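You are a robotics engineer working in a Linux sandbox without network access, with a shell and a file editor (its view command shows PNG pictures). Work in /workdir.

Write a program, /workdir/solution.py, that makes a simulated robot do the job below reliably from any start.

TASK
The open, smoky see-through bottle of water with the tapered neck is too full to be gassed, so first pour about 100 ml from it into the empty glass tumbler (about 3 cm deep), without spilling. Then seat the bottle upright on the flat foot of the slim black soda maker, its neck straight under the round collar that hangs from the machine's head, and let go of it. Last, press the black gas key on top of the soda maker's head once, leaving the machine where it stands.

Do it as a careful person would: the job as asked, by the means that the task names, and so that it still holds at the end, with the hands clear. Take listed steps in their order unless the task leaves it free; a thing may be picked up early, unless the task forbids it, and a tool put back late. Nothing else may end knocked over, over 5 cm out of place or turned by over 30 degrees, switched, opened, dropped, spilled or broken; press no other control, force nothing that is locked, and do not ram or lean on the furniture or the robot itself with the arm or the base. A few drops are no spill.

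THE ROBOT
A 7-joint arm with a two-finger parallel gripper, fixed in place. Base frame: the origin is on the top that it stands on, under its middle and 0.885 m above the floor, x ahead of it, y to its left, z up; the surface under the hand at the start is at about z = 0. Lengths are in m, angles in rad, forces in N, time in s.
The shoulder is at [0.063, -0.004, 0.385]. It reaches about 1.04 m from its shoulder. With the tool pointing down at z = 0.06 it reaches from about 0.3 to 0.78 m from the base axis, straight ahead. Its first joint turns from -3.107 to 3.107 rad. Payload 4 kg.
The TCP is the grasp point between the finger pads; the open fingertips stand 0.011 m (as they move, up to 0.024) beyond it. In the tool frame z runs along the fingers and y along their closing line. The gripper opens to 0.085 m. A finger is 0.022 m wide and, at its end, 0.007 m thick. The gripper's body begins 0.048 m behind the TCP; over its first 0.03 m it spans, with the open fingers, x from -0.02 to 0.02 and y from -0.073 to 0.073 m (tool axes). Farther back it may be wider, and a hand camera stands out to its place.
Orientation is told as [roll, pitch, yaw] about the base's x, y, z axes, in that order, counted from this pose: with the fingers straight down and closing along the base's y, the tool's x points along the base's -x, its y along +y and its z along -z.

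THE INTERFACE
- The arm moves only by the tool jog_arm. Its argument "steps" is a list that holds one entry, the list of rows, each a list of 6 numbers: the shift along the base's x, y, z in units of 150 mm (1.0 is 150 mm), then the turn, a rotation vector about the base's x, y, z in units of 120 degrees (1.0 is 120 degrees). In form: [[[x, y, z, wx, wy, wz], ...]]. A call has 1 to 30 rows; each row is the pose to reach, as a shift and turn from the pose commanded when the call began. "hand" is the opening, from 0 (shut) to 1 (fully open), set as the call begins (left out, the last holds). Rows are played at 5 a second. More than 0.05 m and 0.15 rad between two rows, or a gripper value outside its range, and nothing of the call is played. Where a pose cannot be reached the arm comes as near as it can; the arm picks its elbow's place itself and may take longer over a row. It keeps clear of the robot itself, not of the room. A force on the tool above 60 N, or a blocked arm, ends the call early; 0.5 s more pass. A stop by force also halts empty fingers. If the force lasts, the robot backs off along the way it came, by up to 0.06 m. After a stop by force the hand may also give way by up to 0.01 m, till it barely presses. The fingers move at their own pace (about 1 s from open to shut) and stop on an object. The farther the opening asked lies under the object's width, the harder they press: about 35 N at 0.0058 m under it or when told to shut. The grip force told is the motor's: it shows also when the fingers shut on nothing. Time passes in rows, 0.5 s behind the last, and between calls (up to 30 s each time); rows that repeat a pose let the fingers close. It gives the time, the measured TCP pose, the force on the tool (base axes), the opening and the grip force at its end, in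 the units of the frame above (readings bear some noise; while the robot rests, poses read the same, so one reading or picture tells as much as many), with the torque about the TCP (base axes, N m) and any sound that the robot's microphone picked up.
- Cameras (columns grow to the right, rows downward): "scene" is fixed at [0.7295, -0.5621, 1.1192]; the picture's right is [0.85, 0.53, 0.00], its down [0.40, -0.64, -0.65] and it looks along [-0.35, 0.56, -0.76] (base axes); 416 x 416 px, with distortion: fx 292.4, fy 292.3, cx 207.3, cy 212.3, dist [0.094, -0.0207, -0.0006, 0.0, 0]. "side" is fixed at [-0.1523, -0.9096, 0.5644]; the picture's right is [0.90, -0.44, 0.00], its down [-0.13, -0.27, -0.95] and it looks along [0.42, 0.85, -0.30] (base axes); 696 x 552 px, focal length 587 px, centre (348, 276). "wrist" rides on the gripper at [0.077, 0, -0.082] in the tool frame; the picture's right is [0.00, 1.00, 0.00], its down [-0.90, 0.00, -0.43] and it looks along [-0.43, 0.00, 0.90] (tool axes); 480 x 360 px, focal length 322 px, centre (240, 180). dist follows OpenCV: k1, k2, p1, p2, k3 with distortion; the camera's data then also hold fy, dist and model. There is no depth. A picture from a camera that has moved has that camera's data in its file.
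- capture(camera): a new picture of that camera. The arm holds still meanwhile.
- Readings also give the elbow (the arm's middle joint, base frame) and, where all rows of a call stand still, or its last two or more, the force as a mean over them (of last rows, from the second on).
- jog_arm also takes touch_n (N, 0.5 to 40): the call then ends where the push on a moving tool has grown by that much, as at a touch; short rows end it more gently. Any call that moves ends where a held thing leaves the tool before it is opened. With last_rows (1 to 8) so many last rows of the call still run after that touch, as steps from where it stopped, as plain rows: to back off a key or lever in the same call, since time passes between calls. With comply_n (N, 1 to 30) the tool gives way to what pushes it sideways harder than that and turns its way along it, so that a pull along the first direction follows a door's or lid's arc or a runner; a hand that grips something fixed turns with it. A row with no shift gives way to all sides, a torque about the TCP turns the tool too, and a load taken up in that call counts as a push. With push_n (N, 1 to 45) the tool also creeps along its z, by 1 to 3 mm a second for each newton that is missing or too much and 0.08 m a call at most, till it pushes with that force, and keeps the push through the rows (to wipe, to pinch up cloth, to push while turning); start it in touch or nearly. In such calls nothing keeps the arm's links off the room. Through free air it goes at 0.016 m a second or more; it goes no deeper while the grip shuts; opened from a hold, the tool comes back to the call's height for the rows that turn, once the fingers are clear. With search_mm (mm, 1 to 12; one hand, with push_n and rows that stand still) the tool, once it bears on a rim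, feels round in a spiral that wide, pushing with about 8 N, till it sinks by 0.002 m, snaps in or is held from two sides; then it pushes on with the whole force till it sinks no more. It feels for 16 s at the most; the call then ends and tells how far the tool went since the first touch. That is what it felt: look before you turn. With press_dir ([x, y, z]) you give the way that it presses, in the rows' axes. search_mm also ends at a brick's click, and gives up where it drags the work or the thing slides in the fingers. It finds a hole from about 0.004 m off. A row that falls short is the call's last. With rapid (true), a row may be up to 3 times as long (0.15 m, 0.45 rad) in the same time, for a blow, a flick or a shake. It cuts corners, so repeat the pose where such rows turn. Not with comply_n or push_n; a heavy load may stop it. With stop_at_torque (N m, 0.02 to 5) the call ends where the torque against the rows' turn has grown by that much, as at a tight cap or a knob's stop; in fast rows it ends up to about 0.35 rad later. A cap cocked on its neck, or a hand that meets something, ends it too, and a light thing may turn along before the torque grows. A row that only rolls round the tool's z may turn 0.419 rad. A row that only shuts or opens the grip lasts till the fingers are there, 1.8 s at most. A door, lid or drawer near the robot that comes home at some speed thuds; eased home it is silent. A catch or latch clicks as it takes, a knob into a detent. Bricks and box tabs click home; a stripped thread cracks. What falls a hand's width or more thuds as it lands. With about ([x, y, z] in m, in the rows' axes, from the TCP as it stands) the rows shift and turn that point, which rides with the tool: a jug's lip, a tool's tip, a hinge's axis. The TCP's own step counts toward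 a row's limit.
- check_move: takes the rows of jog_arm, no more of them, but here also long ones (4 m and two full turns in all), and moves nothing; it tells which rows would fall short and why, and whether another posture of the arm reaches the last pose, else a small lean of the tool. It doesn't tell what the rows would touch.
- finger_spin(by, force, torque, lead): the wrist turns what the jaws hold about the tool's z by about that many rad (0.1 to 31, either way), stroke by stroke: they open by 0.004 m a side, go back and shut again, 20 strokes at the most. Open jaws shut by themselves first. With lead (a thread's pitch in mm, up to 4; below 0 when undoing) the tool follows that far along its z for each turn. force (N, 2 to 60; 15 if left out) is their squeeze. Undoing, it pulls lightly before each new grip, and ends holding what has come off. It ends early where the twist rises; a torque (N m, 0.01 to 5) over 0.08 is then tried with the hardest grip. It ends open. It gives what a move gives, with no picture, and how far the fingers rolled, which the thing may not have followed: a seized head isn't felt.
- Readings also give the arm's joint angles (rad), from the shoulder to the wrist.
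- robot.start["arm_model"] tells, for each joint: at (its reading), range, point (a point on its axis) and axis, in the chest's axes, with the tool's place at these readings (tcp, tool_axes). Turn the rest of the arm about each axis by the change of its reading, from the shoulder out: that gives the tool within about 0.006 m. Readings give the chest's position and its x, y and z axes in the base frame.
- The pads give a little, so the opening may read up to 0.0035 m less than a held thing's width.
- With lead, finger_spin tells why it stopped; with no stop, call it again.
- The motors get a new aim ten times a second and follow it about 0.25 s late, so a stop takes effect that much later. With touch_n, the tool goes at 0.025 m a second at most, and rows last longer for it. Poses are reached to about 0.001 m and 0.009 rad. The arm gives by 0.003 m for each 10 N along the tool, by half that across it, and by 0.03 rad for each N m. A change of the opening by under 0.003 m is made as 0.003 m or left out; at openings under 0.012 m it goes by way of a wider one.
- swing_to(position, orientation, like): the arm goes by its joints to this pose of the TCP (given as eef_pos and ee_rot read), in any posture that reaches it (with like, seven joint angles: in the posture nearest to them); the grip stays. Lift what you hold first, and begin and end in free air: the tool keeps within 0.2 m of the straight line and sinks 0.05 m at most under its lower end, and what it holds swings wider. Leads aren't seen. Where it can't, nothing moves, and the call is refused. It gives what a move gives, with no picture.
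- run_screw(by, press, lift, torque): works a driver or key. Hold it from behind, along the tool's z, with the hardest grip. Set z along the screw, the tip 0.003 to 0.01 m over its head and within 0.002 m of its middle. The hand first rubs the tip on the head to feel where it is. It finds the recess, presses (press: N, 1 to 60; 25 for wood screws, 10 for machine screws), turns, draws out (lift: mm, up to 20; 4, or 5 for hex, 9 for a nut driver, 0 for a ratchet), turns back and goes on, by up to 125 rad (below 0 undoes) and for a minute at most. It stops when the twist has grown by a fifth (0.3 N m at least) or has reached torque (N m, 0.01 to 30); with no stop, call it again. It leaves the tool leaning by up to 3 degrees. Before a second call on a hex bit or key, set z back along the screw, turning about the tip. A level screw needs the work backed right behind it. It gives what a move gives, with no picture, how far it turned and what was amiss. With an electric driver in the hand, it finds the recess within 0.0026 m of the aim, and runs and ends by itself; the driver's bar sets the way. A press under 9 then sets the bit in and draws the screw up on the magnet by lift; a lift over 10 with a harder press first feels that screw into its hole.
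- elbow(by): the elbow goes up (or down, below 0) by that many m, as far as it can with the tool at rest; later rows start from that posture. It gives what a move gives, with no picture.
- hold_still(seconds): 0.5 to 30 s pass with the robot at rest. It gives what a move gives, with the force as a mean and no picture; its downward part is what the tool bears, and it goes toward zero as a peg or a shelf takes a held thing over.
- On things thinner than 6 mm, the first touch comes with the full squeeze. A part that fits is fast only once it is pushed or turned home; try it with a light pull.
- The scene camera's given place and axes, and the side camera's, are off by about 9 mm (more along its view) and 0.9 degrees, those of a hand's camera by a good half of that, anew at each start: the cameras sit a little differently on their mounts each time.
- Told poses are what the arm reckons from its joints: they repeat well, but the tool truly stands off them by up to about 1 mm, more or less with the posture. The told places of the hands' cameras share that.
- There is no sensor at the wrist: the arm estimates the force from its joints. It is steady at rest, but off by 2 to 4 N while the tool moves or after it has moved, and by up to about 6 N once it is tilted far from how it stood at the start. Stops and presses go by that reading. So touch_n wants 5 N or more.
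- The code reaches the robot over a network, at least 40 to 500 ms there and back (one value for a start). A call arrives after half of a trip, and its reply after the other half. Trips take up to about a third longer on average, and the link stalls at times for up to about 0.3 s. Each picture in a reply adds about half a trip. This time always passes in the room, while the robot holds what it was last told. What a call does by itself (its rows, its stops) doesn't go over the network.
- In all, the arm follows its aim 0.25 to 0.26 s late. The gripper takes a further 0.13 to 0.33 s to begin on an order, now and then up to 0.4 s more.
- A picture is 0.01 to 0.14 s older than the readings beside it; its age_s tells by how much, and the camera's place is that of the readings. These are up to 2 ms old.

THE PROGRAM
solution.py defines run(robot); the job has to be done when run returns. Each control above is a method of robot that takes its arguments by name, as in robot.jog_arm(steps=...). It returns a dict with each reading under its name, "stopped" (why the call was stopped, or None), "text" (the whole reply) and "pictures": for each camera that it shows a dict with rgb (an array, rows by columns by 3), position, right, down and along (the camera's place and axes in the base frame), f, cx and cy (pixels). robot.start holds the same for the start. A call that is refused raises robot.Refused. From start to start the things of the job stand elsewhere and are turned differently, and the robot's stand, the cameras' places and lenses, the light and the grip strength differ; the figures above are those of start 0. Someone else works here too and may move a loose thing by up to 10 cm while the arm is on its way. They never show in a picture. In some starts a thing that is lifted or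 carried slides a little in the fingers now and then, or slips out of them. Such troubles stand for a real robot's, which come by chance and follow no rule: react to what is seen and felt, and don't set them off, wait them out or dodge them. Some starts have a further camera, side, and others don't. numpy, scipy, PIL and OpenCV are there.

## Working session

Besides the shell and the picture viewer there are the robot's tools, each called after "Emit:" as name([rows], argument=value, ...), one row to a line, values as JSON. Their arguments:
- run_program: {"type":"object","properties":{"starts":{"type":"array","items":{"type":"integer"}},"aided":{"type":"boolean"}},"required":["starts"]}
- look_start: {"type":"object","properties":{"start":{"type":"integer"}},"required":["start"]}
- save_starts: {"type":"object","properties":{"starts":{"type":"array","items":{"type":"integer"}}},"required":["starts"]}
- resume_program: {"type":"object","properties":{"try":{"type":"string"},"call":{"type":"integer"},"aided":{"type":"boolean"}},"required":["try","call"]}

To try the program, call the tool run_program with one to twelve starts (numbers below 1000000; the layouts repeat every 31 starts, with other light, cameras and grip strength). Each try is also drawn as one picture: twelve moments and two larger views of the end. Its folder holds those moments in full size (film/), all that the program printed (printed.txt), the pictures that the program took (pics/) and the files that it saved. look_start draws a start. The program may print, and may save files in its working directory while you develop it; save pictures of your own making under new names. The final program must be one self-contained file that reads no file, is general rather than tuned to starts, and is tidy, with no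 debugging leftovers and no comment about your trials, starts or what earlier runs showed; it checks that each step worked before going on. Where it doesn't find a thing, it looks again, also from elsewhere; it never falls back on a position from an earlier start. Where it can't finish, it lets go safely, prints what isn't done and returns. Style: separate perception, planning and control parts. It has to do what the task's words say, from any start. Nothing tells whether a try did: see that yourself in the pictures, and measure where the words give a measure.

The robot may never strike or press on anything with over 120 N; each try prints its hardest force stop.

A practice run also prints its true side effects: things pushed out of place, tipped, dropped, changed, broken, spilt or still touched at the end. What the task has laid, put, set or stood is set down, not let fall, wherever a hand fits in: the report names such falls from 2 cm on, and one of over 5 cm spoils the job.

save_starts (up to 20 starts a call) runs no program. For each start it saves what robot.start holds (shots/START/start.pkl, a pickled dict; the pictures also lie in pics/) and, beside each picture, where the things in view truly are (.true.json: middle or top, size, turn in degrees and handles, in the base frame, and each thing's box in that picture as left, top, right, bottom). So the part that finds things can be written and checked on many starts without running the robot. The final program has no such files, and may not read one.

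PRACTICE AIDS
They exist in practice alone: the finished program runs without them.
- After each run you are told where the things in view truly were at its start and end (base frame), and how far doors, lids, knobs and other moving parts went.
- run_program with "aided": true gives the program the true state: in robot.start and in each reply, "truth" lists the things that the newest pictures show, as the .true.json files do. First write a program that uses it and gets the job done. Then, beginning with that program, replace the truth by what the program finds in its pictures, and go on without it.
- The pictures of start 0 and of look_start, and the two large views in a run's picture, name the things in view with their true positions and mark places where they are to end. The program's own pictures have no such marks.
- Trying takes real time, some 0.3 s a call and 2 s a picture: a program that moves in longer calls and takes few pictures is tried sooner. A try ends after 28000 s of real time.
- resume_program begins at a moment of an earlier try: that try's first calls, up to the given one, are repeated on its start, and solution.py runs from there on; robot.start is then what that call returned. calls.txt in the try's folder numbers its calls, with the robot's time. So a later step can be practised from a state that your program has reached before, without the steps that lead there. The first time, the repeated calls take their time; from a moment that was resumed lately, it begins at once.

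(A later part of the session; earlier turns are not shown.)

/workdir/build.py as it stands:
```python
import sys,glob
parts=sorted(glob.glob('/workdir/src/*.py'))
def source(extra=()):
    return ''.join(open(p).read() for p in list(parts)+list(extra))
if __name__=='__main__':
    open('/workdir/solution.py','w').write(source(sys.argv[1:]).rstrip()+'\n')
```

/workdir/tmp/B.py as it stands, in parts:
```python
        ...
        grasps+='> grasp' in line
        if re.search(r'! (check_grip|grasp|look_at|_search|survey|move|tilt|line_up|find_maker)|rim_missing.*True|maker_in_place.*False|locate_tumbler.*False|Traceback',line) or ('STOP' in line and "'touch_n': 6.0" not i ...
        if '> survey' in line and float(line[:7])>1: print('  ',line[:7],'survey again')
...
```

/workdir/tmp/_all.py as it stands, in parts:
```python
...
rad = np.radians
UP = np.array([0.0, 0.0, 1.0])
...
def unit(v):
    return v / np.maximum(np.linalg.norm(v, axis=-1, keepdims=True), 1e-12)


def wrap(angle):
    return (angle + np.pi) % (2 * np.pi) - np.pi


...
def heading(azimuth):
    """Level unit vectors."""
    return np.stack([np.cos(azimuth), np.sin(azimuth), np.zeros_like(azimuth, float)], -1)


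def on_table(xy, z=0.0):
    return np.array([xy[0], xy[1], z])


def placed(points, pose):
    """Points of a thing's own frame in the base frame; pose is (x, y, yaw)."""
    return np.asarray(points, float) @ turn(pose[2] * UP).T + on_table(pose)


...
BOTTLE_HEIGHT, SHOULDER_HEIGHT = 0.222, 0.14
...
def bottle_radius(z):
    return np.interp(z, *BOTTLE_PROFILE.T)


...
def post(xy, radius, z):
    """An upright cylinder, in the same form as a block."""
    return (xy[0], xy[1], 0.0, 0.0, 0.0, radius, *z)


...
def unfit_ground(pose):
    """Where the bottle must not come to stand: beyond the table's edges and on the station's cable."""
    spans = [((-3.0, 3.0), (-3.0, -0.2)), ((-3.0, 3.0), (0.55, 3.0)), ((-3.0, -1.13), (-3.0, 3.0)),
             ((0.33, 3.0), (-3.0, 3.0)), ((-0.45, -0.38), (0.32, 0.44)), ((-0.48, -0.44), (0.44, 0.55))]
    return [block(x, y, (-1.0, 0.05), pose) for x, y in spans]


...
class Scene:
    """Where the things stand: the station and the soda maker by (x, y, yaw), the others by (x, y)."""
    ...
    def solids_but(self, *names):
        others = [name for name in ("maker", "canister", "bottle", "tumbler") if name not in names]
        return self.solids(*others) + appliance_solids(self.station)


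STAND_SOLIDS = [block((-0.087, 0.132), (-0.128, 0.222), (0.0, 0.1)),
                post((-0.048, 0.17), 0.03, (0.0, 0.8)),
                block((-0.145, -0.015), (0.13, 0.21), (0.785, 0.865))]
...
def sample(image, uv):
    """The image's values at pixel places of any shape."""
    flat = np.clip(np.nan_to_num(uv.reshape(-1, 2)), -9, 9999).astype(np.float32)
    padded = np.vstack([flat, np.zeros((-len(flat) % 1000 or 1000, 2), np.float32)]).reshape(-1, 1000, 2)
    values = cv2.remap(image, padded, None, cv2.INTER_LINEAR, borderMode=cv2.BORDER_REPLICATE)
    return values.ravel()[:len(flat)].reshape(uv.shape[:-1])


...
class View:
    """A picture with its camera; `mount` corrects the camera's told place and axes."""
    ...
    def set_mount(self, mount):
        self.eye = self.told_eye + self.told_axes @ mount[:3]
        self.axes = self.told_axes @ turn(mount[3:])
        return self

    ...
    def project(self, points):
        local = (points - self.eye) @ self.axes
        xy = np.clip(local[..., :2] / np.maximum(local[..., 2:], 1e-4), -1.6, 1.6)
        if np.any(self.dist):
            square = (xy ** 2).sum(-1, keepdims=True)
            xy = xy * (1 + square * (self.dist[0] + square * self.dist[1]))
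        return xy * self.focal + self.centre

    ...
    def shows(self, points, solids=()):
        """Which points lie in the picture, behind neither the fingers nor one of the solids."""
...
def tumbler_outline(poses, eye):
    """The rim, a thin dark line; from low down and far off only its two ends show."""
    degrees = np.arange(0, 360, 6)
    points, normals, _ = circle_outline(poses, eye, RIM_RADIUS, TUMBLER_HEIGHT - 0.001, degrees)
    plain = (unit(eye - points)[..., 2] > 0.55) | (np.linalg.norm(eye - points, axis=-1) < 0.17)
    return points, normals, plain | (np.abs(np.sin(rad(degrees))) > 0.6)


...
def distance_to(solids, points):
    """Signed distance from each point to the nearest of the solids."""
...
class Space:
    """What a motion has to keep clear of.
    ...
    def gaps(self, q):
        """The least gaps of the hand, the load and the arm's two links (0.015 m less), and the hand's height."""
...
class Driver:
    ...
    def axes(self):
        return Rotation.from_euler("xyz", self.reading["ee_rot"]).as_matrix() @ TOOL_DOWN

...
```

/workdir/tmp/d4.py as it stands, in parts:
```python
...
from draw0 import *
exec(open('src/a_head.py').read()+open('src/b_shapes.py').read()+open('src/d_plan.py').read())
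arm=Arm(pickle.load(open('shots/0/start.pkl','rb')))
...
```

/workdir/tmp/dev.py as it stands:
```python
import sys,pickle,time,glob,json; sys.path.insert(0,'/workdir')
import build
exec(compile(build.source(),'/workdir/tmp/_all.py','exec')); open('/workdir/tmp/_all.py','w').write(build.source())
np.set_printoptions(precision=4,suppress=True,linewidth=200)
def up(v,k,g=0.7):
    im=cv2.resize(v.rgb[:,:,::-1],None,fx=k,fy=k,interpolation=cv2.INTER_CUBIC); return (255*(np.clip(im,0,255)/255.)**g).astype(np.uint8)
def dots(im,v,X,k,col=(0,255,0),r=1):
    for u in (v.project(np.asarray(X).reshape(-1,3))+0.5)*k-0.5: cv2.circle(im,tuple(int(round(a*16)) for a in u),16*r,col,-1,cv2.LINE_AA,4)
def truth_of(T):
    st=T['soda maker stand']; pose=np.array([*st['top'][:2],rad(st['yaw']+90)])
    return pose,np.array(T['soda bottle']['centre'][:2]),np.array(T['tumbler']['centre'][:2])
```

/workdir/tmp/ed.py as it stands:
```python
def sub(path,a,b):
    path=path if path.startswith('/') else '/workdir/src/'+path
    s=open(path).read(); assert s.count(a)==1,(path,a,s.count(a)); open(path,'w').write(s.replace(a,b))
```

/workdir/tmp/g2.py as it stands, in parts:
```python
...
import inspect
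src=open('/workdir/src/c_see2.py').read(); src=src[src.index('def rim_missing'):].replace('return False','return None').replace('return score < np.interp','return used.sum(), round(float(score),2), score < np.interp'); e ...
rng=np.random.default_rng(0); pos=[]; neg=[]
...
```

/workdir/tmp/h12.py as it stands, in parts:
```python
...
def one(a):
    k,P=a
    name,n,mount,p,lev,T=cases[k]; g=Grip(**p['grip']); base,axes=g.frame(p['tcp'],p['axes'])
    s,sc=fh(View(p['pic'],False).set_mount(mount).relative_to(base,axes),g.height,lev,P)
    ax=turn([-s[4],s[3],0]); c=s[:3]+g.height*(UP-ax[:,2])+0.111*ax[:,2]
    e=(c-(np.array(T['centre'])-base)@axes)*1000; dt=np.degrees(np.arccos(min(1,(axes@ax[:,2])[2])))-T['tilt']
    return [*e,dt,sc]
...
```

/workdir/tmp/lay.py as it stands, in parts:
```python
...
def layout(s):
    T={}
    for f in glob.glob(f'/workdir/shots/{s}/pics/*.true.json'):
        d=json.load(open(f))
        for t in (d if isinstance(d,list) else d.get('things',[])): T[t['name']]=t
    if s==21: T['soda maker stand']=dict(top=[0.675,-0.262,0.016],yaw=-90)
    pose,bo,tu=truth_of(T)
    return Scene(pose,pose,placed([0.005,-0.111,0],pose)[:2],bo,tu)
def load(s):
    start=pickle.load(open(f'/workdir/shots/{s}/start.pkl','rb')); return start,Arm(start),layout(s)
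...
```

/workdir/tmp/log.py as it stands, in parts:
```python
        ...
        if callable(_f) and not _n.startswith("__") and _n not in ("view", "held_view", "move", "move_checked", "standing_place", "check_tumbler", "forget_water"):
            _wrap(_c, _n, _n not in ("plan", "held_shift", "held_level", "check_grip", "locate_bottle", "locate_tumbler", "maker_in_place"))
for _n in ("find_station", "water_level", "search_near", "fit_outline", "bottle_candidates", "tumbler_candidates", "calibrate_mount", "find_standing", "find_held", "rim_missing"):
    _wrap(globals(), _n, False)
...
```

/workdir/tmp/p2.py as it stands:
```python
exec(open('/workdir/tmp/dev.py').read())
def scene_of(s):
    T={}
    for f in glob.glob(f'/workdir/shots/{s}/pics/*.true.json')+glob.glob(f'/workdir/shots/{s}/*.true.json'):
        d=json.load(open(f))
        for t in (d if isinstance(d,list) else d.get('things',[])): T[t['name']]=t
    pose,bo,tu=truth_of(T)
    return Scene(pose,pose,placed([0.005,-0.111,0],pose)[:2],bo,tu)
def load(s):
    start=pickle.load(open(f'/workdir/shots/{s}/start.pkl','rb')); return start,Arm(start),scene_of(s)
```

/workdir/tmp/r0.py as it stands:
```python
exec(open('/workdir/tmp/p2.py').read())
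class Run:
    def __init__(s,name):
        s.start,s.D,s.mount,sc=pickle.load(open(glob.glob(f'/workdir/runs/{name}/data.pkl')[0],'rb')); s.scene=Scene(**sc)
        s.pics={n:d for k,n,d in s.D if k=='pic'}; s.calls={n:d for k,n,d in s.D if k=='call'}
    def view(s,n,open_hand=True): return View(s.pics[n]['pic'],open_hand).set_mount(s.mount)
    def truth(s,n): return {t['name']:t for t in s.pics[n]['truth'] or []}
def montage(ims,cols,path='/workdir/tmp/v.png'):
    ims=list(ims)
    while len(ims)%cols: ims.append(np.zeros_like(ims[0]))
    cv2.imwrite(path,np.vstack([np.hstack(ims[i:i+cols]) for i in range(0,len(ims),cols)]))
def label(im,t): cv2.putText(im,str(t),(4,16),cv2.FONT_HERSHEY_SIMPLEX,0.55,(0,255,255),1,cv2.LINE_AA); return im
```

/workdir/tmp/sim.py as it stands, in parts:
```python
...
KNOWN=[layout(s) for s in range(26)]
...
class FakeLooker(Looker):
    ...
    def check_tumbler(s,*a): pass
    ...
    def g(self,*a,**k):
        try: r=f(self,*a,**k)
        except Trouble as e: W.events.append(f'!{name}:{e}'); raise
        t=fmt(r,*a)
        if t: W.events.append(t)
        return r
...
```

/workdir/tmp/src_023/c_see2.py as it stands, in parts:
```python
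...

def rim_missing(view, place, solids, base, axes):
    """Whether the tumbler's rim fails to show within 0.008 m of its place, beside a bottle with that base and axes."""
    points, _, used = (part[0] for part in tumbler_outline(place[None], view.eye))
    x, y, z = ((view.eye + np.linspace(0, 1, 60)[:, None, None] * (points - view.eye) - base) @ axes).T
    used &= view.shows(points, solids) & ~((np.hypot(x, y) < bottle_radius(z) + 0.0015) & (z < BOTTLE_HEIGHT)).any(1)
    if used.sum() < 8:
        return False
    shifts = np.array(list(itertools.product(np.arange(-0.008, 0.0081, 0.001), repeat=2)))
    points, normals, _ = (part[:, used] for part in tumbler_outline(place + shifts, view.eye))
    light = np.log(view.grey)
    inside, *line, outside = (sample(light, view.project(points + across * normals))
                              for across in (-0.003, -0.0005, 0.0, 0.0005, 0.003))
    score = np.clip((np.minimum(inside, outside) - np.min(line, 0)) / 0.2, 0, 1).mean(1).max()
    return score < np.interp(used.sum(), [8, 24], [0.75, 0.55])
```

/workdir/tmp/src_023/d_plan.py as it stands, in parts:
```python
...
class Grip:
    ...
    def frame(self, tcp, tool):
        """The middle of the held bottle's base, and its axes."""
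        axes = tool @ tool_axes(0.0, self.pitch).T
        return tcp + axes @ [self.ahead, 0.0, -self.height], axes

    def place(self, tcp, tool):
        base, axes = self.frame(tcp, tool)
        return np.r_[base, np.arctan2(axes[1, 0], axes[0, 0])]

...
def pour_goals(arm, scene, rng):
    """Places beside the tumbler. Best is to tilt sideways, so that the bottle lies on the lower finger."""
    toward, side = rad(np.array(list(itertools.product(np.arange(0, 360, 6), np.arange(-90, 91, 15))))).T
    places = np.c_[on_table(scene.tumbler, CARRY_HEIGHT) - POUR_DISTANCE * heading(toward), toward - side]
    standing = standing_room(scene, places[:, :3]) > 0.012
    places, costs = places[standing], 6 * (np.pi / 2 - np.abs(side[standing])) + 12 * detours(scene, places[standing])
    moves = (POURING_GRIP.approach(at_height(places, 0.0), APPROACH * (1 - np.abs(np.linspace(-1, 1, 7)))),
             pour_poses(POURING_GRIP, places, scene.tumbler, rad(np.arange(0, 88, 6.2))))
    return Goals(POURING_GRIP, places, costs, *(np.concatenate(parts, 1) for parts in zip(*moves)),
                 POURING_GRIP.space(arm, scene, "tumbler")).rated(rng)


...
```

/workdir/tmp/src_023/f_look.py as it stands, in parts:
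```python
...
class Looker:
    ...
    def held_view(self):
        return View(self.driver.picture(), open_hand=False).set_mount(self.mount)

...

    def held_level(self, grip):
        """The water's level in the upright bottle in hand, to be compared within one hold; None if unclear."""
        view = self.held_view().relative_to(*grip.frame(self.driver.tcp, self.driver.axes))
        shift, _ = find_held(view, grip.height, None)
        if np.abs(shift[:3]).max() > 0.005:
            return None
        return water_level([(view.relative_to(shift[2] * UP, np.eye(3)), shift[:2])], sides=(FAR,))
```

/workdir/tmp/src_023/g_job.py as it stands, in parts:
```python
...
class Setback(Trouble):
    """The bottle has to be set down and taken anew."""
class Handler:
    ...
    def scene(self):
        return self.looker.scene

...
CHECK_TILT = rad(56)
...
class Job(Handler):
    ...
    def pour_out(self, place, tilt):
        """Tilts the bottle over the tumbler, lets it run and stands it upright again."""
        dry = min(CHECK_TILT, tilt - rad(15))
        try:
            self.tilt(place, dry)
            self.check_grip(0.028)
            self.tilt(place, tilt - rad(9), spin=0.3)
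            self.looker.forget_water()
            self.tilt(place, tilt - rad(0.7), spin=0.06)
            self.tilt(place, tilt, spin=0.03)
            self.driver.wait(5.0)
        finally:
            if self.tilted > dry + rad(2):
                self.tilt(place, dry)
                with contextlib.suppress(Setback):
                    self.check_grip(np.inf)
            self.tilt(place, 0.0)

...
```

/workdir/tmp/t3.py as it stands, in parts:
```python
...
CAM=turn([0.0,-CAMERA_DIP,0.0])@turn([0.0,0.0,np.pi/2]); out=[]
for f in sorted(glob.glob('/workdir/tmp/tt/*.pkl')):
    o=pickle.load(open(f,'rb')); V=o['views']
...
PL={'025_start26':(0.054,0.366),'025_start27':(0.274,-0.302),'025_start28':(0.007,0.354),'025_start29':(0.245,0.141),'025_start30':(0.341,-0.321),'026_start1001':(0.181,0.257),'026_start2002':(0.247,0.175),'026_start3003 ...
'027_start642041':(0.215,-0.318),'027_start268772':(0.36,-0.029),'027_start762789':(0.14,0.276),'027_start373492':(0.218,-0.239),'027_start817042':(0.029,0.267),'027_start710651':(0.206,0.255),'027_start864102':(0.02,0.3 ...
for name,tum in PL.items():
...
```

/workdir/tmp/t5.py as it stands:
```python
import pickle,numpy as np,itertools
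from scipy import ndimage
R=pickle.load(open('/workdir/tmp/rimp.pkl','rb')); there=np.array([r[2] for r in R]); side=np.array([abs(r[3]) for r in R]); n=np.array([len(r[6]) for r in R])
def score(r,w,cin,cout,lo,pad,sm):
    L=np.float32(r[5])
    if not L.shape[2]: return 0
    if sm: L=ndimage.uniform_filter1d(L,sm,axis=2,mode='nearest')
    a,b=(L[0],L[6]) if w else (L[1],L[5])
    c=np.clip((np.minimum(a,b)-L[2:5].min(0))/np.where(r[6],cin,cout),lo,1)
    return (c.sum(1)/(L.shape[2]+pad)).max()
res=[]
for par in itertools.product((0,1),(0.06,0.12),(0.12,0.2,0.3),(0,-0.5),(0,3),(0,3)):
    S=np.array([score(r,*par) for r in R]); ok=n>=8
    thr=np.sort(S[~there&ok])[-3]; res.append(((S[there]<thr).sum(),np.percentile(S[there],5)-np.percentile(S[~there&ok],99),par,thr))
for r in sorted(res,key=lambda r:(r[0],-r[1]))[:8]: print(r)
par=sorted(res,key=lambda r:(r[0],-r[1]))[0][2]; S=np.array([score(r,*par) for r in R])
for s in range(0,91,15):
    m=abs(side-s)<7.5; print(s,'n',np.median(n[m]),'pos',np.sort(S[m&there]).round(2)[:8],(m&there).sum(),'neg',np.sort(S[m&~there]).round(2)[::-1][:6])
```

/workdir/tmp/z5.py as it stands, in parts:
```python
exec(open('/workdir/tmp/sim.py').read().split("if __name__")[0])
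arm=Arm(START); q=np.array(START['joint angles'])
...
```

```bash
cd /workdir && cat > tmp/t6.py <<'E'
exec(open('/workdir/tmp/t5.py').read().split('res=[]')[0])
for par in ((0,0.06,0.3,0,3,3),(0,0.04,0.2,0,5,3),(0,0.04,0.15,-0.5,5,3),(0,0.03,0.12,-1,5,3),(0,0.05,0.15,-1,5,5),(0,0.04,0.12,-0.5,8,5)):
    S=np.array([score(r,*par) for r in R]); print(par)
    f=lambda i:'%s#%d s%.0f off%.0f n%d %.2f'%(R[i][0][4:],R[i][1],R[i][3],R[i][4]*1000,n[i],S[i])
    print('  pos',[f(i) for i in np.argsort(S) if there[i]][:6]); print('  neg',[f(i) for i in np.argsort(-S) if not there[i]][:5])
E
python tmp/t6.py
```

```text
(0, 0.06, 0.3, 0, 3, 3)
  pos ['start42#68 s-91 off0 n0 0.00', 'start42#56 s-90 off0 n0 0.00', 'start46#92 s-61 off0 n54 0.47', 'start55#133 s30 off0 n90 0.51', 'start101#63 s-30 off0 n90 0.52', 'start86#90 s30 off0 n90 0.52']
  neg ['start762789#41 s76 off20 n9 0.58', 'start38#91 s-75 off232 n26 0.52', 'start67#66 s75 off232 n29 0.50', 'start42#56 s-90 off37 n36 0.48', 'start42#68 s-91 off23 n30 0.48']
(0, 0.04, 0.2, 0, 5, 3)
  pos ['start42#56 s-90 off0 n0 0.00', 'start42#68 s-91 off0 n0 0.00', 'start46#92 s-61 off0 n54 0.50', 'start55#133 s30 off0 n90 0.54', 'start86#90 s30 off0 n90 0.55', 'start101#63 s-30 off0 n90 0.55']
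  neg ['start38#91 s-75 off232 n26 0.52', 'start42#56 s-90 off37 n36 0.51', 'start67#66 s75 off232 n29 0.50', 'start762789#41 s76 off20 n9 0.50', 'start42#68 s-91 off23 n30 0.49']
(0, 0.04, 0.15, -0.5, 5, 3)
  pos ['start42#68 s-91 off0 n0 0.00', 'start42#56 s-90 off0 n0 0.00', 'start55#133 s30 off0 n90 0.39', 'start46#92 s-61 off0 n54 0.41', 'start27#127 s-59 off0 n61 0.42', 'start132#60 s-30 off0 n90 0.42']
  neg ['start54#95 s90 off238 n16 0.47', 'start762789#41 s76 off20 n9 0.43', 'start67#66 s75 off232 n29 0.42', 'start54#83 s90 off238 n17 0.41', 'start38#91 s-75 off232 n26 0.41']
(0, 0.03, 0.12, -1, 5, 3)
  pos ['start42#68 s-91 off0 n0 0.00', 'start42#56 s-90 off0 n0 0.00', 'start27#127 s-59 off0 n61 0.28', 'start55#133 s30 off0 n90 0.29', 'start132#60 s-30 off0 n90 0.31', 'start84#82 s60 off0 n65 0.33']
  neg ['start54#95 s90 off238 n16 0.50', 'start54#83 s90 off238 n17 0.44', 'start86#90 s-90 off208 n19 0.41', 'start67#66 s75 off232 n29 0.38', 'start35#82 s90 off38 n3 0.38']
(0, 0.05, 0.15, -1, 5, 5)
  pos ['start42#68 s-91 off0 n0 0.00', 'start42#56 s-90 off0 n0 0.00', 'start55#133 s30 off0 n90 0.28', 'start132#60 s-30 off0 n90 0.34', 'start27#127 s-59 off0 n61 0.34', 'start27#110 s-59 off0 n62 0.34']
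  neg ['start35#94 s90 off34 n17 0.59', 'start67#66 s75 off232 n29 0.52', 'start54#95 s90 off238 n16 0.51', 'start35#82 s90 off37 n17 0.49', 'start42#68 s-91 off23 n30 0.48']
(0, 0.04, 0.12, -0.5, 8, 5)
  pos ['start42#68 s-91 off0 n0 0.00', 'start42#56 s-90 off0 n0 0.00', 'start55#133 s30 off0 n90 0.37', 'start101#63 s-30 off0 n90 0.41', 'start132#60 s-30 off0 n90 0.43', 'start27#127 s-59 off0 n61 0.43']
  neg ['start35#94 s90 off34 n17 0.52', 'start67#66 s75 off232 n29 0.51', 'start42#68 s-91 off23 n30 0.51', 'start54#95 s90 off238 n16 0.49', 'start35#155 s89 off36 n26 0.45']
```

```bash
cd /workdir && cat > tmp/t7.py <<'E'
exec(open('/workdir/tmp/r0.py').read())
D=pickle.load(open('/workdir/tmp/rims.pkl','rb')); rng=np.random.default_rng(0)
SH=np.array(list(itertools.product(np.arange(-0.007,0.0071,0.001),repeat=2)))
def profiles(view,place,base,axes):
    P,N,plain=tumbler_outline(place+SH,view.eye); k=len(SH)//2
    mid=P[k]; x,y,z=((view.eye+np.linspace(0,1,60)[:,None,None]*(mid-view.eye)-base)@axes).T
    behind=((np.hypot(x,y)<bottle_radius(z)+0.0015)&(z<BOTTLE_HEIGHT)).any(1); used=view.shows(mid)
    light=np.log(view.grey); ac=(-0.003,-0.002,-0.0005,0,0.0005,0.002,0.003); P,N=P[:,used],N[:,used]; T=np.cross(UP,unit((P-np.c_[place+SH,0*SH[:,0]][:,None])*[1,1,0]))
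    return np.float16([np.mean([sample(light,view.project(P+a*N+t*T)) for t in (-0.002,0,0.002)],0) for a in ac]),behind[used],plain[k][used]
R=[]
for d in D:
    v=View(d['pic'],False).set_mount(d['mount']); az=np.arctan2(d['axes'][1,0],d['axes'][0,0]); way=d['tumbler']-d['base'][:2]
    side=np.degrees(wrap(np.arctan2(way[1],way[0])-az))
    R.append((d['name'],d['n'],True,side,0,*profiles(v,d['tumbler']+rng.normal(0,0.001,2),d['base'],d['axes'])))
    for s in range(-75,76,15):
        p=d['base'][:2]+0.12*heading(az+rad(float(s)))[:2]; off=np.linalg.norm(p-d['tumbler'])
        if off>0.02: R.append((d['name'],d['n'],False,s,off,*profiles(v,p,d['base'],d['axes'])))
    for k in range(4):
        off=rng.uniform(0.02,0.04); p=d['tumbler']+off*heading(rng.uniform(0,7))[:2]
        R.append((d['name'],d['n'],False,side,off,*profiles(v,p,d['base'],d['axes'])))
R=[r for r in R if abs(r[3])<80 and (r[2] or len(r[6])>=16)]
there=np.array([r[2] for r in R]); n=np.array([len(r[6]) for r in R]); print('fewest points at the true place',np.sort(n[there])[:5])
def score(r,w,cin,cout,lo,pad,faint):
    L=np.float32(r[5]); a,b=(L[0],L[6]) if w else (L[1],L[5]); wt=np.where(r[7],1,faint)
    c=np.clip((np.minimum(a,b)-L[2:5].min(0))/np.where(r[6],cin,cout),lo,1)
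    return (c@wt/(wt.sum()+pad)).max()
res=[]
for par in itertools.product((0,1),(0.04,0.07),(0.2,0.3),(0,-0.5),(0,4),(0,0.4)):
    S=np.array([score(r,*par) for r in R]); res.append((np.sort(S[there])[:3].mean()-np.sort(S[~there])[-4:].mean(),par,np.sort(S[there])[:5].round(2),np.sort(S[~there])[::-1][:6].round(2)))
for r in sorted(res,key=lambda r:-r[0])[:8]: print('%.2f'%r[0],*r[1:])
E
python tmp/t7.py
```

```text
fewest points at the true place [17 17 19 20 20]
0.06 (0, 0.04, 0.3, 0, 4, 0.4) [0.49 0.52 0.53 0.54 0.55] [0.46 0.46 0.46 0.45 0.45 0.45]
0.05 (0, 0.07, 0.3, 0, 4, 0.4) [0.44 0.47 0.5  0.5  0.51] [0.44 0.42 0.41 0.4  0.4  0.4 ]
0.05 (0, 0.04, 0.2, 0, 4, 0.4) [0.49 0.52 0.53 0.54 0.56] [0.48 0.48 0.46 0.46 0.46 0.45]
0.03 (0, 0.07, 0.2, 0, 4, 0.4) [0.44 0.47 0.5  0.5  0.51] [0.46 0.44 0.43 0.42 0.42 0.41]
0.02 (0, 0.04, 0.3, 0, 4, 0) [0.47 0.5  0.52 0.54 0.56] [0.48 0.47 0.47 0.46 0.46 0.46]
0.02 (0, 0.07, 0.3, 0, 4, 0) [0.42 0.46 0.48 0.5  0.51] [0.44 0.44 0.42 0.42 0.41 0.41]
0.02 (0, 0.04, 0.2, 0, 4, 0) [0.47 0.5  0.52 0.54 0.56] [0.49 0.48 0.48 0.48 0.47 0.46]
0.01 (0, 0.04, 0.3, 0, 0, 0.4) [0.53 0.57 0.58 0.61 0.61] [0.57 0.56 0.55 0.54 0.53 0.52]
```

```bash
cd /workdir && cp -r src tmp/src_024 && python - <<'E'
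exec(open('/workdir/tmp/ed.py').read())
s=open('/workdir/src/c_see2.py').read(); k=s.index('def rim_missing')
s=s[:k]+'''def behind_bottle(eye, points, base, axes):
    """Which of the points are seen through a bottle with that base and axes."""
    x, y, z = ((eye + np.linspace(0, 1, 60)[:, None, None] * (points - eye) - base) @ axes).T
    return ((np.hypot(x, y) < bottle_radius(z) + 0.0015) & (z < BOTTLE_HEIGHT)).any(1)


def rim_contrasts(view, place, half_width):
    """How dark a line each point of the tumbler's outline makes, for each place up to 0.007 m off this one."""
    places = place + np.array(list(itertools.product(np.arange(-0.007, 0.0071, 0.001), repeat=2)))
    points, normals, _ = tumbler_outline(places, view.eye)
    along, light = np.cross(UP, unit(points - points.mean(1, keepdims=True))), np.log(view.grey)
    inside, *line, outside = (np.mean([sample(light, view.project(points + across * normals + step * along))
                                       for step in (-0.002, 0.0, 0.002)], 0)
                              for across in (-half_width, -0.0005, 0.0, 0.0005, half_width))
    return np.minimum(inside, outside) - np.min(line, 0)


def rim_missing(view, place, solids, base, axes):
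    """Whether the tumbler's rim should show at its place, beside a bottle with that base and axes, but doesn't."""
    points, _, used = (part[0] for part in tumbler_outline(place[None], view.eye))
    used &= view.shows(points, solids) & ~behind_bottle(view.eye, points, base, axes)
    if used.sum() < 8:
        return False
    score = np.clip(rim_contrasts(view, place, 0.003)[:, used] / 0.2, 0, 1).mean(1).max()
    return score < np.interp(used.sum(), [8, 24], [0.75, 0.55])


def rim_shows(view, place, base, axes):
    """Whether the tumbler's rim does show at its place, beside a bottle with that base and axes or through it."""
    points, _, plain = (part[0] for part in tumbler_outline(place[None], view.eye))
    weights = view.shows(points) * np.where(plain, 1.0, 0.4)
    expected = np.where(behind_bottle(view.eye, points, base, axes), 0.04, 0.25)
    return (np.clip(rim_contrasts(view, place, 0.002) / expected, 0, 1) @ weights).max() > 0.5 * (weights.sum() + 4)


'''
open('/workdir/src/c_see2.py','w').write(s)
sub('f_look.py','''    def held_level(self, grip):''','''    def confirm_tumbler(self, grip):
        """Whether the tumbler is seen in its place from the hand that holds the bottle upright beside it."""
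        seen = rim_shows(self.held_view(), self.scene.tumbler, *grip.frame(self.driver.tcp, self.driver.axes))
        self.tumbler_doubted |= not seen and self.false_alarms < 3
        return not self.tumbler_doubted

    def held_level(self, grip):''')
sub('g_job.py','''        dry = min(CHECK_TILT, tilt - rad(15))
''','''        if not self.looker.confirm_tumbler(self.grip):
            raise Setback("the tumbler is not seen beside the bottle")
        dry = min(CHECK_TILT, tilt - rad(15))
''')
sub('g_job.py','"""Tilts the bottle over the tumbler, lets it run and stands it upright again."""','"""Makes sure of the tumbler, tilts the bottle over it, lets it run and stands it upright again."""')
sub('d_plan.py','''Best is to tilt sideways, so that the bottle lies on the lower finger."""''','''Best is to tilt sideways, onto the lower finger, while the rim stays in view."""''')
sub('d_plan.py','np.arange(-90, 91, 15)','np.arange(-75, 76, 15)')
E
cat > tmp/t8.py <<'E'
exec(open('/workdir/tmp/r0.py').read())
new_missing=rim_missing; src=open('/workdir/tmp/src_024/c_see2.py').read(); exec(src[src.index('def rim_missing'):]); old_missing=rim_missing
rng=np.random.default_rng(0)
if sys.argv[1]=='0':
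    pos=[];neg=[]
    for d in pickle.load(open('/workdir/tmp/rims.pkl','rb')):
        v=View(d['pic'],False).set_mount(d['mount']); az=np.arctan2(d['axes'][1,0],d['axes'][0,0]); way=d['tumbler']-d['base'][:2]
        side=np.degrees(wrap(np.arctan2(way[1],way[0])-az)); f=lambda p: rim_shows(v,p,d['base'],d['axes'])
        if d['name']=='027_start373492': print('failed try: old place',f(np.array([0.144,-0.199])),'new place',f(d['tumbler']))
        if abs(side)<80:
            pos.append(f(d['tumbler']+rng.normal(0,0.001,2)))
            if not pos[-1]: print('missed',d['name'],d['n'],round(side))
            neg+=[f(d['tumbler']+rng.uniform(0.02,0.04)*heading(rng.uniform(0,7))[:2]) for _ in range(2)]
        for s in range(-75,76,15):
            p=d['base'][:2]+0.12*heading(az+rad(float(s)))[:2]
            if np.linalg.norm(p-d['tumbler'])>0.02: neg.append(f(p))
    print('true seen',sum(pos),len(pos),'false seen',sum(neg),len(neg))
else:
    A=[]
    for fn in sorted(glob.glob('/workdir/tmp/tt/*.pkl')):
        o=pickle.load(open(fn,'rb')); solids=Scene(**o['scene']).solids_but('tumbler','bottle')
        for d in o['views']:
            v=View(d['pic'],False).set_mount(o['mount'])
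            if np.linalg.norm(v.eye[:2]-o['tumbler'])>0.35: continue
            wrong=o['tumbler']+rng.uniform(0.03,0.1)*heading(rng.uniform(0,7))[:2]
            A.append([g(v,p,solids,d['base'],d['axes']) for p in (o['tumbler'],wrong) for g in (old_missing,new_missing)])
            if A[-1][1]: print('false alarm',o['name'],d['n'],A[-1][0])
    print('alarms at true place old/new, at wrong place old/new',np.sum(A,0),len(A))
E
(OMP_NUM_THREADS=1 python tmp/t8.py 0 > tmp/s4a.txt 2>&1 & OMP_NUM_THREADS=1 python tmp/t8.py 1 > tmp/s4b.txt 2>&1; wait); cat tmp/s4a.txt tmp/s4b.txt; cat tmp/sim.py
```

```text
missed 022_start55 133 30
failed try: old place False new place True
failed try: old place False new place True
true seen 134 135 false seen 1 1820
false alarm 016_start36 39 True
false alarm 019_start64 87 False
alarms at true place old/new, at wrong place old/new [  4   2 321 322] 1302
"""kinematic simulation of the whole control flow, with true places instead of pictures"""
import os; os.environ['OMP_NUM_THREADS']=os.environ['OPENBLAS_NUM_THREADS']='1'
exec(open('/workdir/tmp/lay.py').read())
cv2.setNumThreads(1)
KNOWN=[layout(s) for s in range(26)]
START=pickle.load(open('/workdir/shots/0/start.pkl','rb'))
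def random_layout(seed):
    r=np.random.default_rng(seed); pose=KNOWN[r.integers(26)].station.copy(); sh=np.array([0.063,0])
    while True:
        t=placed([r.uniform(-0.74,-0.38),r.uniform(-0.16,0.27),0],pose)[:2]; b=placed([r.uniform(-0.45,-0.13),r.uniform(-0.15,0.19),0],pose)[:2]
        sc=Scene(pose,pose,placed([0.005,-0.111,0],pose)[:2],b,t); fixed=sc.solids_but('bottle','tumbler')
        if (0.2<np.linalg.norm(t-sh)<0.42 and 0.26<np.linalg.norm(b-sh)<0.62 and np.linalg.norm(t-b)>0.13
            and distance_to(STAND_SOLIDS,on_table(t,0.01))>0.047 and distance_to(STAND_SOLIDS,on_table(b,0.01))>0.1
            and distance_to(fixed,on_table(t,0.01))>0.1 and distance_to(fixed,on_table(b,0.01))>0.065): return sc
class World: pass
class Robot:
    class Refused(Exception): pass
    def __init__(s,w,start): s.w=w; s.start=dict(start); s.arm=Arm(start); s.q=np.array(start['joint angles']); s.op=0.085; s.clock=0
    def reply(s,stopped=None,text='',heard=None):
        tcp,tool=(p[0] for p in s.arm.forward(s.q)[:2])
        with warnings.catch_warnings():
            warnings.simplefilter('ignore'); e=Rotation.from_matrix(tool@TOOL_DOWN).as_euler('xyz')
        s.w.calls+=1
        return {'joint angles':s.q.copy(),'eef_pos':tcp,'ee_rot':e,'opening':s.op,'stopped':stopped,'text':text,'heard':heard}
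    def gap(s,q):
        w=s.w; sc=w.scene; tcp=s.arm.forward(q)[0]
        if s.op<0.01: return
        near=np.linalg.norm(tcp[:,:2]-sc.bottle,axis=1).min()<0.09 or w.held is not None
        sp=Space(s.arm,sc.solids_but('bottle') if near else sc.solids_but(),max(s.op,0.076))
        g=sp.gaps(q).min(1); g[2:4]+=0.015
        if np.linalg.norm(tcp[:,:2]-sc.maker[:2],axis=1).min()<0.1: g[0]=1
        if g.min()<w.gap[0]: w.gap=(g.min(),int(g.argmin()),w.calls)
    def swing_to(s,position,orientation,like):
        s.gap(joint_line(s.q,np.array(like),0.1)); s.clock+=2; s.q=np.array(like); return s.reply()
    def hold_still(s,seconds):
        w=s.w; s.clock+=seconds; tcp,tool=(p[0] for p in s.arm.forward(s.q)[:2]); ax=w.held.frame(tcp,tool)[1]
        w.vol=min(w.vol,kept_volume(np.arccos(ax[2,2])-rad(1.9))); return s.reply()
    def jog_arm(s,steps,hand=None,touch_n=None):
        w=s.w; rows=np.array(steps[0]); tcp,tool=(p[0] for p in s.arm.forward(s.q)[:2]); s.clock+=0.5+0.2*len(rows)
        if hand is not None:
            s.op=hand*0.085
            if s.op<0.07 and np.linalg.norm(tcp[:2]-w.scene.bottle)<0.02 and tcp[2]<0.15:
                s.op=0.075; az=np.arctan2(tool[1,2],tool[0,2]); w.grasps+=1
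                w.held=Grip(tcp[2]-w.scene.ground(w.scene.bottle),-np.arcsin(tool[2,2]),(w.scene.bottle-tcp[:2])@heading(az)[:2])
            elif w.held is not None: w.scene.bottle=w.held.place(tcp,tool)[:2]; w.held=None
            return s.reply()
        qs=[]; stop=None; text=''; heard=None
        for row in rows:
            q,ok=s.arm.follow(s.q,(tcp+0.15*row[:3])[None],(turn(row[3:]*rad(120))@tool)[None],rounds=6)
            if not ok[0] or s.arm.room(q)[0]<0.0: text='out of reach'; w.events.append('reach'); break
            p,a=(x[0] for x in s.arm.forward(q)[:2])
            if w.held is not None:
                pl=w.held.place(p,a)
                if touch_n and pl[2]<w.scene.ground(pl)-0.001: stop='touch'; break
                w.scene.bottle=pl[:2]
            if s.op<0.01 and touch_n and (p+a@SHUT_TIP)[2]<KEY_TOP[2]-0.004: stop='touch'; heard='click'; w.clicks+=1; break
            s.q=q[0]; qs.append(s.q)
        if qs: s.gap(np.array(qs))
        return s.reply(stop,text,heard)
def level_of(vol): return brentq(lambda l: water_volume(l)-vol,0.01,0.2)
class FakeLooker(Looker):
    def view(s): return None
    def seen(s,name): setattr(s.scene,name,getattr(W.scene,name)+W.rng.normal(0,0.0008,2))
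    def find_all(s):
        t=W.scene; s.scene=Scene(t.station,t.maker,t.canister); s.seen('bottle'); s.find_bottle(); s.seen('tumbler'); s.find_tumbler()
    def _search(s,name,candidates,close_view,locate): s.seen(name); close_view(getattr(s.scene,name)); locate(None)
    def locate_bottle(s,view): s.seen('bottle'); s.level=level_of(W.vol); return True
    def locate_tumbler(s,view): s.seen('tumbler'); return True
    def check_tumbler(s,*a): pass
    def maker_in_place(s,view): return True
    def find_maker(s): s.look_at("maker",soda_maker_outline,s.scene.maker,0.13,s.scene.maker[2]+rad(np.arange(0,26,5)),(40,46,52),(0.38,0.44,0.5))
    def held_shift(s,grip):
        tool=s.driver.axes
        if W.rng.random()<W.slip and W.held.frame(s.driver.tcp,tool)[1][2,2]>0.99:
            pl=W.held.place(s.driver.tcp,tool); W.held=replace(W.held,height=W.held.height+max(0,pl[2]-W.scene.ground(pl))); W.events.append('slip')
        return np.array([W.held.ahead-grip.ahead,0,grip.height-W.held.height,grip.pitch-W.held.pitch,0])
    def held_level(s,grip): return level_of(W.vol)
Looker=FakeLooker
def spy(cls,name,fmt):
    f=getattr(cls,name)
    def g(self,*a,**k):
        try: r=f(self,*a,**k)
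        except Trouble as e: W.events.append(f'!{name}:{e}'); raise
        t=fmt(r,*a)
        if t: W.events.append(t)
        return r
    setattr(cls,name,g)
def side(c):
    d=W.scene.tumbler-c.places[-1,:2]; return np.degrees(wrap(np.arctan2(d[1],d[0])-c.places[-1,3]))
spy(Handler,'line_up',lambda r,g: '%s %.0f%s'%(g.__name__[:4],r.cost,' side%.0f'%side(r) if g is pour_goals else ''))
spy(Handler,'plan',lambda r,g: 'none' if r is None else None)
spy(Handler,'come_before',lambda r,g: None); spy(Handler,'carry',lambda r,*a: None); spy(Job,'pour_portions',lambda r,*a: None); spy(Job,'slide_in',lambda r,*a: None)
_way_out=way_out
def way_out(space,q,*a):
    p,ax=_way_out(space,q,*a); t0=space.arm.forward(q); sw=np.degrees(rotvec_of(ax[-1]@t0[1][0].T)[2]); d=np.linalg.norm(p[-1,:2]-a[1][:2]); sw=100*(p[-1,2]-a[1][2]-a[0].height-0.05)
    if abs(sw)>1 or d<0.1: W.events.append('out%.0f/%.2f'%(sw,d))
    return p,ax
def simulate(seed,slip=0.02):
    global W
    W=World(); W.scene=copy.deepcopy(KNOWN[seed%100]) if seed<1000 else random_layout(seed); W.rng=np.random.default_rng(seed)
    W.held=None; W.vol=v0=water_volume(0.118); W.calls=W.grasps=W.clicks=0; W.gap=(1,0,0); W.events=[]; W.slip=slip
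    b0=W.scene.bottle.copy(); robot=Robot(W,START); t=time.process_time()
    import io; out=io.StringIO()
    with contextlib.redirect_stdout(out): run(robot)
    sc=W.scene; ok=W.clicks==1 and abs(v0-W.vol-100)<20 and np.linalg.norm(sc.bottle-sc.maker[:2])<0.007
    ev=' '.join(k+('x%d'%n if (n:=len(list(g)))>1 else '') for k,g in itertools.groupby(W.events))
    print(seed,'ok  ' if ok else 'FAIL','grasps',W.grasps,'calls',W.calls,'cpu %.0f'%(time.process_time()-t),'gap %.0f/%d@%d'%(1000*W.gap[0],*W.gap[1:]),'|',ev[:260],out.getvalue().strip()[-60:],
          '' if ok else 'rob %s %.0f B %s T %s'%(to_station([0,0],sc.station).round(2),-np.degrees(sc.station[2]),to_station(b0,sc.station).round(2),to_station(sc.tumbler,sc.station).round(2)),flush=True)
if __name__=='__main__':
    for a in sys.argv[1:]:
        for seed in (range(*map(int,a.split(':'))) if ':' in a else [int(a)]): simulate(seed)
```

```bash
cd /workdir && cat tmp/lay.py | head -20; python - <<'E'
s=open('/workdir/tmp/sim.py').read()
s=s.replace('''KNOWN=[layout(s) for s in range(26)]''','''KNOWN=[layout(s) for s in range(26)]
for b,t,m,yaw in (((0.429,0.281),(0.054,0.366),(0.556,0.61),-45),((0.01,-0.266),(0.274,-0.302),(0.038,-0.775),180),((0.492,0.441),(0.007,0.354),(0.556,0.61),-45),((0.326,0.286),(0.245,0.141),(0.556,0.61),-45),((0.381,-0.046),(0.341,-0.321),(0.733,0.151),-45)):
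    pose=np.array([*m,rad(yaw+90.0)]); KNOWN.append(Scene(pose,pose,placed([0.005,-0.111,0],pose)[:2],np.array(b),np.array(t)))
MOVE=os.environ.get('MOVE')''')
s=s.replace('r.integers(26)','r.integers(26)')
s=s.replace('''    def check_tumbler(s,*a): pass
''','''    def check_tumbler(s,*a): pass
    def confirm_tumbler(s,grip):
        sc=W.scene
        if MOVE and not W.moved:
            for _ in range(500):
                t=sc.tumbler+W.rng.uniform(0.04,0.1)*heading(W.rng.uniform(0,7))[:2]; sp=Space(s.driver.arm,[post(t,0.04,(0,0.092))],0.076)
                if (distance_to(sc.solids_but('tumbler')+STAND_SOLIDS+unfit_ground(sc.station),on_table(t,0.01))>0.05
                    and min(sp.gaps(s.driver.q)[[0,2,3],0])>0.005):
                    sc.tumbler=t; break
            W.moved=True; W.events.append('MOVED d%.2f'%np.linalg.norm(sc.tumbler-sc.bottle))
        s.tumbler_doubted|=np.linalg.norm(s.scene.tumbler-sc.tumbler)>0.008
        return not s.tumbler_doubted
''')
s=s.replace('W.held=None; W.vol','W.moved=False; W.held=None; W.vol')
open('/workdir/tmp/sim.py','w').write(s)
E
(python tmp/sim.py 0:16 > tmp/s4a.txt 2>&1 & python tmp/sim.py 16:31 > tmp/s4b.txt 2>&1; wait); cat tmp/s4a.txt tmp/s4b.txt | cut -c1-170
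```

```text
exec(open('/workdir/tmp/dev.py').read())
import re
def layout(s):
    T={}
    for f in glob.glob(f'/workdir/shots/{s}/pics/*.true.json'):
        d=json.load(open(f))
        for t in (d if isinstance(d,list) else d.get('things',[])): T[t['name']]=t
    if s==21: T['soda maker stand']=dict(top=[0.675,-0.262,0.016],yaw=-90)
    pose,bo,tu=truth_of(T)
    return Scene(pose,pose,placed([0.005,-0.111,0],pose)[:2],bo,tu)
def load(s):
    start=pickle.load(open(f'/workdir/shots/{s}/start.pkl','rb')); return start,Arm(start),layout(s)
def to_station(p,pose): return ((on_table(p)-on_table(pose))@turn(pose[2]*UP))[:2]
0 ok   grasps 4 calls 106 cpu 16 gap 20/0@45 | pour 8 side-75 seat 14  
1 ok   grasps 3 calls 110 cpu 10 gap 19/0@45 | pour 8 side75 seat 13 slip  
2 ok   grasps 4 calls 109 cpu 18 gap 16/0@23 | pour 9 side-60 seat 14 slipx2  
3 ok   grasps 2 calls 67 cpu 6 gap 19/0@16 | pour 7 side75 seat 15  
4 ok   grasps 3 calls 108 cpu 12 gap 18/0@44 | pour 8 side75 seat 13  
5 ok   grasps 4 calls 87 cpu 12 gap 20/0@32 | pour 7 side-75 slip !carry:the bottle slid in the fingers pour 7 side-75 seat 15  
6 ok   grasps 3 calls 89 cpu 10 gap 19/0@34 | pour 9 side75 seat 13  
7 ok   grasps 7 calls 124 cpu 27 gap 19/0@6 | pour 9 side-45 slip !carry:the bottle slid in the fingers pour 9 side-75 seat 16  
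8 ok   grasps 3 calls 85 cpu 9 gap 22/0@64 | slip pour 10 side-30 seat 14  
9 ok   grasps 3 calls 86 cpu 10 gap 21/0@25 | pour 8 side-61 seat 15 slip  
10 ok   grasps 4 calls 96 cpu 15 gap 20/0@36 | pour 9 side-75 seat 15  
11 ok   grasps 3 calls 92 cpu 9 gap 20/0@60 | pour 9 side-75 seat 14 slip  
12 ok   grasps 2 calls 66 cpu 5 gap 20/0@15 | pour 7 side75 seat 12  
13 ok   grasps 3 calls 96 cpu 10 gap 19/0@31 | pour 7 side-75 seat 14 slip  
14 ok   grasps 3 calls 89 cpu 11 gap 21/0@35 | pour 8 side74 seat 12  
15 ok   grasps 4 calls 105 cpu 15 gap 20/0@76 | pour 9 side-60 seat 16  
16 ok   grasps 3 calls 101 cpu 13 gap 6/0@70 | pour 9 side75 seat 17  
17 ok   grasps 3 calls 85 cpu 12 gap 18/0@30 | pour 8 side76 seat 13 slip  
18 ok   grasps 3 calls 83 cpu 11 gap 19/0@30 | pour 7 side75 seat 13  
19 ok   grasps 4 calls 99 cpu 16 gap 20/0@36 | pour 9 side-75 seat 14 slip  
20 ok   grasps 2 calls 72 cpu 5 gap 8/0@43 | pour 12 side-75 seat 15  
21 ok   grasps 4 calls 110 cpu 13 gap 14/0@49 | slip pour 9 side-75 slip seat 14 slipx2 !carry:the bottle slid in the fingers seat 12  
22 ok   grasps 3 calls 94 cpu 12 gap 9/0@65 | pour 11 side60 seat 18  
23 ok   grasps 3 calls 94 cpu 10 gap 19/0@65 | slip pour 12 side-75 seat 15  
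24 ok   grasps 4 calls 100 cpu 16 gap 22/0@83 | pour 15 side30 seat 14  
25 ok   grasps 3 calls 84 cpu 10 gap 14/0@40 | pour 8 side75 slip seat 13  
26 ok   grasps 4 calls 97 cpu 14 gap 21/0@80 | pour 11 side-45 seat 13 slip  
27 ok   grasps 4 calls 93 cpu 12 gap 20/0@34 | pour 7 side-75 slip !carry:the bottle slid in the fingers pour 8 side-75 seat 13  
28 ok   grasps 3 calls 87 cpu 9 gap 22/0@67 | slip pour 10 side-45 seat 14  
29 ok   grasps 2 calls 69 cpu 4 gap 19/0@15 | pour 8 side75 seat 13  
30 ok   grasps 3 calls 90 cpu 9 gap 20/0@27 | pour 8 side-75 seat 13  
```

```bash
cd /workdir && (MOVE=1 python tmp/sim.py 0:31 > tmp/s4a.txt 2>&1 & MOVE=1 python tmp/sim.py 100:131 > tmp/s4b.txt 2>&1; wait); cat tmp/s4a.txt tmp/s4b.txt | wc -l; cat tmp/s4a.txt tmp/s4b.txt | sed 's/!pour_portions:the tumbler is not seen beside the bottle/!T/' | awk '{split($10,g,"/"); if ($2!="ok" || g[1]<5 || $4>7) print}' | cut -c1-330
```

```text
Still running in the background as job /tmp/bash_jobs.1000/f89590e2704b (pid 12288).
```

```bash
cat /tmp/bash_jobs.1000/f89590e2704b/stdout
```

```text
62
7 ok   grasps 11 calls 176 cpu 128 gap 19/0@143 | pour 9 side-45 slip !carry:the bottle slid in the fingers pour 9 side-75 MOVED d0.15 !T pour 8 side74 seat 15 slipx2 !slide_in:the bottle slid in the fingers out-1/0.06 !line_up:there is no free way for the  
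10 ok   grasps 8 calls 148 cpu 33 gap 18/0@120 | pour 9 side-75 MOVED d0.19 !T pour 9 side-75 seat 14 slipx2 !slide_in:the bottle slid in the fingers seat 12  
12 ok   grasps 4 calls 108 cpu 14 gap 4/0@18 | pour 7 side75 MOVED d0.12 !T pour 8 side75 seat 12  
124 ok   grasps 7 calls 127 cpu 25 gap 3/0@37 | pour 14 side30 MOVED d0.10 !T pour 13 side-75 seat 13  
```

```bash
cd /workdir && sed -i 's/"locate_tumbler", "maker_in_place"))/"locate_tumbler", "maker_in_place", "confirm_tumbler"))/; s/"find_held", "rim_missing")/"find_held", "rim_missing", "rim_shows")/' tmp/log.py && sed -i 's/rim_missing.\*True|/rim_missing.*True|rim_shows.*False|/' tmp/B.py && python build.py tmp/log.py && python -c "import ast;ast.parse(open('solution.py').read())"
```

```text
(no output)
```

Emit:
run_program(starts=[373492,28], aided=true)

```text
start 373492: the program ran to its end; ended at 402 s after 186 calls; force stops 0; side effects: none; picture: runs/028_start373492/film.png
truly, at the start (base frame, m): soda bottle middle [0.334, -0.03, 0.111], turned -77.0 degrees; tumbler middle [0.144, -0.199, 0.046], turned 89.0 degrees; soda maker stand top [0.733, 0.151, 0.016], turned -45.0 degrees; soda maker gas key middle [0.751, 0.168, 0.34], slid to -0.0 (shut 0.0, open 0.004); ice maker lid middle [0.603, 0.295, 0.407], turned to -0.0 degrees (shut 0.0, open 100.0)
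truly, at the end (base frame, m): soda bottle middle [0.734, 0.152, 0.127], turned -105.0 degrees; tumbler middle [0.144, -0.199, 0.046], turned 89.0 degrees; soda maker stand top [0.733, 0.151, 0.016], turned -45.0 degrees; soda maker gas key middle [0.751, 0.168, 0.34], slid to -0.0 (shut 0.0, open 0.004); soda maker bottle collar middle [0.733, 0.151, 0.269], slid to 0.0 (shut 0.0, open 0.03); ice maker lid middle [0.603, 0.295, 0.407], turned to -0.0 degrees (shut 0.0, open 100.0); coffee canister lid middle [0.815, 0.076, 0.21], turned 135.0 degrees; soda maker middle [0.768, 0.18, 0.19], turned -45.0 degrees; coffee canister middle [0.815, 0.076, 0.1], turned 135.0 degrees; ice maker middle [0.548, 0.35, 0.205], turned 45.0 degrees; ice maker ice key middle [0.421, 0.407, 0.416], slid to -0.0 (shut 0.0, open 0.004)
truly, parts that move: soda maker gas key slides from 0 (shut) to 4 (open) mm: -0 at the start, -0 to 4 on the way, -0 at the end; ice maker lid turns from 0 (shut) to 100 (open) degrees: -0 at the start, -0 to -0 on the way, -0 at the end; ice maker ice key slides from 0 (shut) to 4 (open) mm: -0 at the start, -0 to -0 on the way, -0 at the end; coffee machine lid turns from 0 (shut) to 100 (open) degrees: -0 at the start, -0 to -0 on the way, -0 at the end; soda maker bottle collar slides from 0 (shut) to 30 (open) mm: 0 at the start, 0 to 0 on the way, 0 at the end

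start 28: the program ran to its end; ended at 354 s after 152 calls; force stops 0; side effects: none; picture: runs/028_start28/film.png
truly, at the start (base frame, m): soda bottle middle [0.492, 0.441, 0.111], turned 90.0 degrees; tumbler middle [0.007, 0.354, 0.046], turned 125.0 degrees; soda maker stand top [0.556, 0.61, 0.016], turned -45.0 degrees; soda maker gas key middle [0.574, 0.628, 0.34], slid to -0.0 (shut 0.0, open 0.004)
truly, at the end (base frame, m): soda bottle middle [0.557, 0.61, 0.127], turned 30.0 degrees; tumbler middle [0.007, 0.354, 0.046], turned 125.0 degrees; ice maker lid middle [0.427, 0.754, 0.407], turned to -0.0 degrees (shut 0.0, open 100.0); coffee canister lid middle [0.638, 0.536, 0.21], turned 135.0 degrees; soda maker middle [0.591, 0.64, 0.19], turned -45.0 degrees; coffee canister middle [0.638, 0.536, 0.1], turned 135.0 degrees; ice maker ice key middle [0.244, 0.866, 0.416], slid to -0.0 (shut 0.0, open 0.004); ice maker middle [0.371, 0.81, 0.205], turned 45.0 degrees
truly, parts that move: soda maker gas key slides from 0 (shut) to 4 (open) mm: -0 at the start, -0 to 4 on the way, -0 at the end; ice maker lid turns from 0 (shut) to 100 (open) degrees: -0 at the start, -0 to -0 on the way, -0 at the end; soda maker bottle collar slides from 0 (shut) to 30 (open) mm: 0 at the start, 0 to 0.1 on the way, 0.1 at the end; ice maker ice key slides from 0 (shut) to 4 (open) mm: -0 at the start, -0 to -0 on the way, -0 at the end
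```

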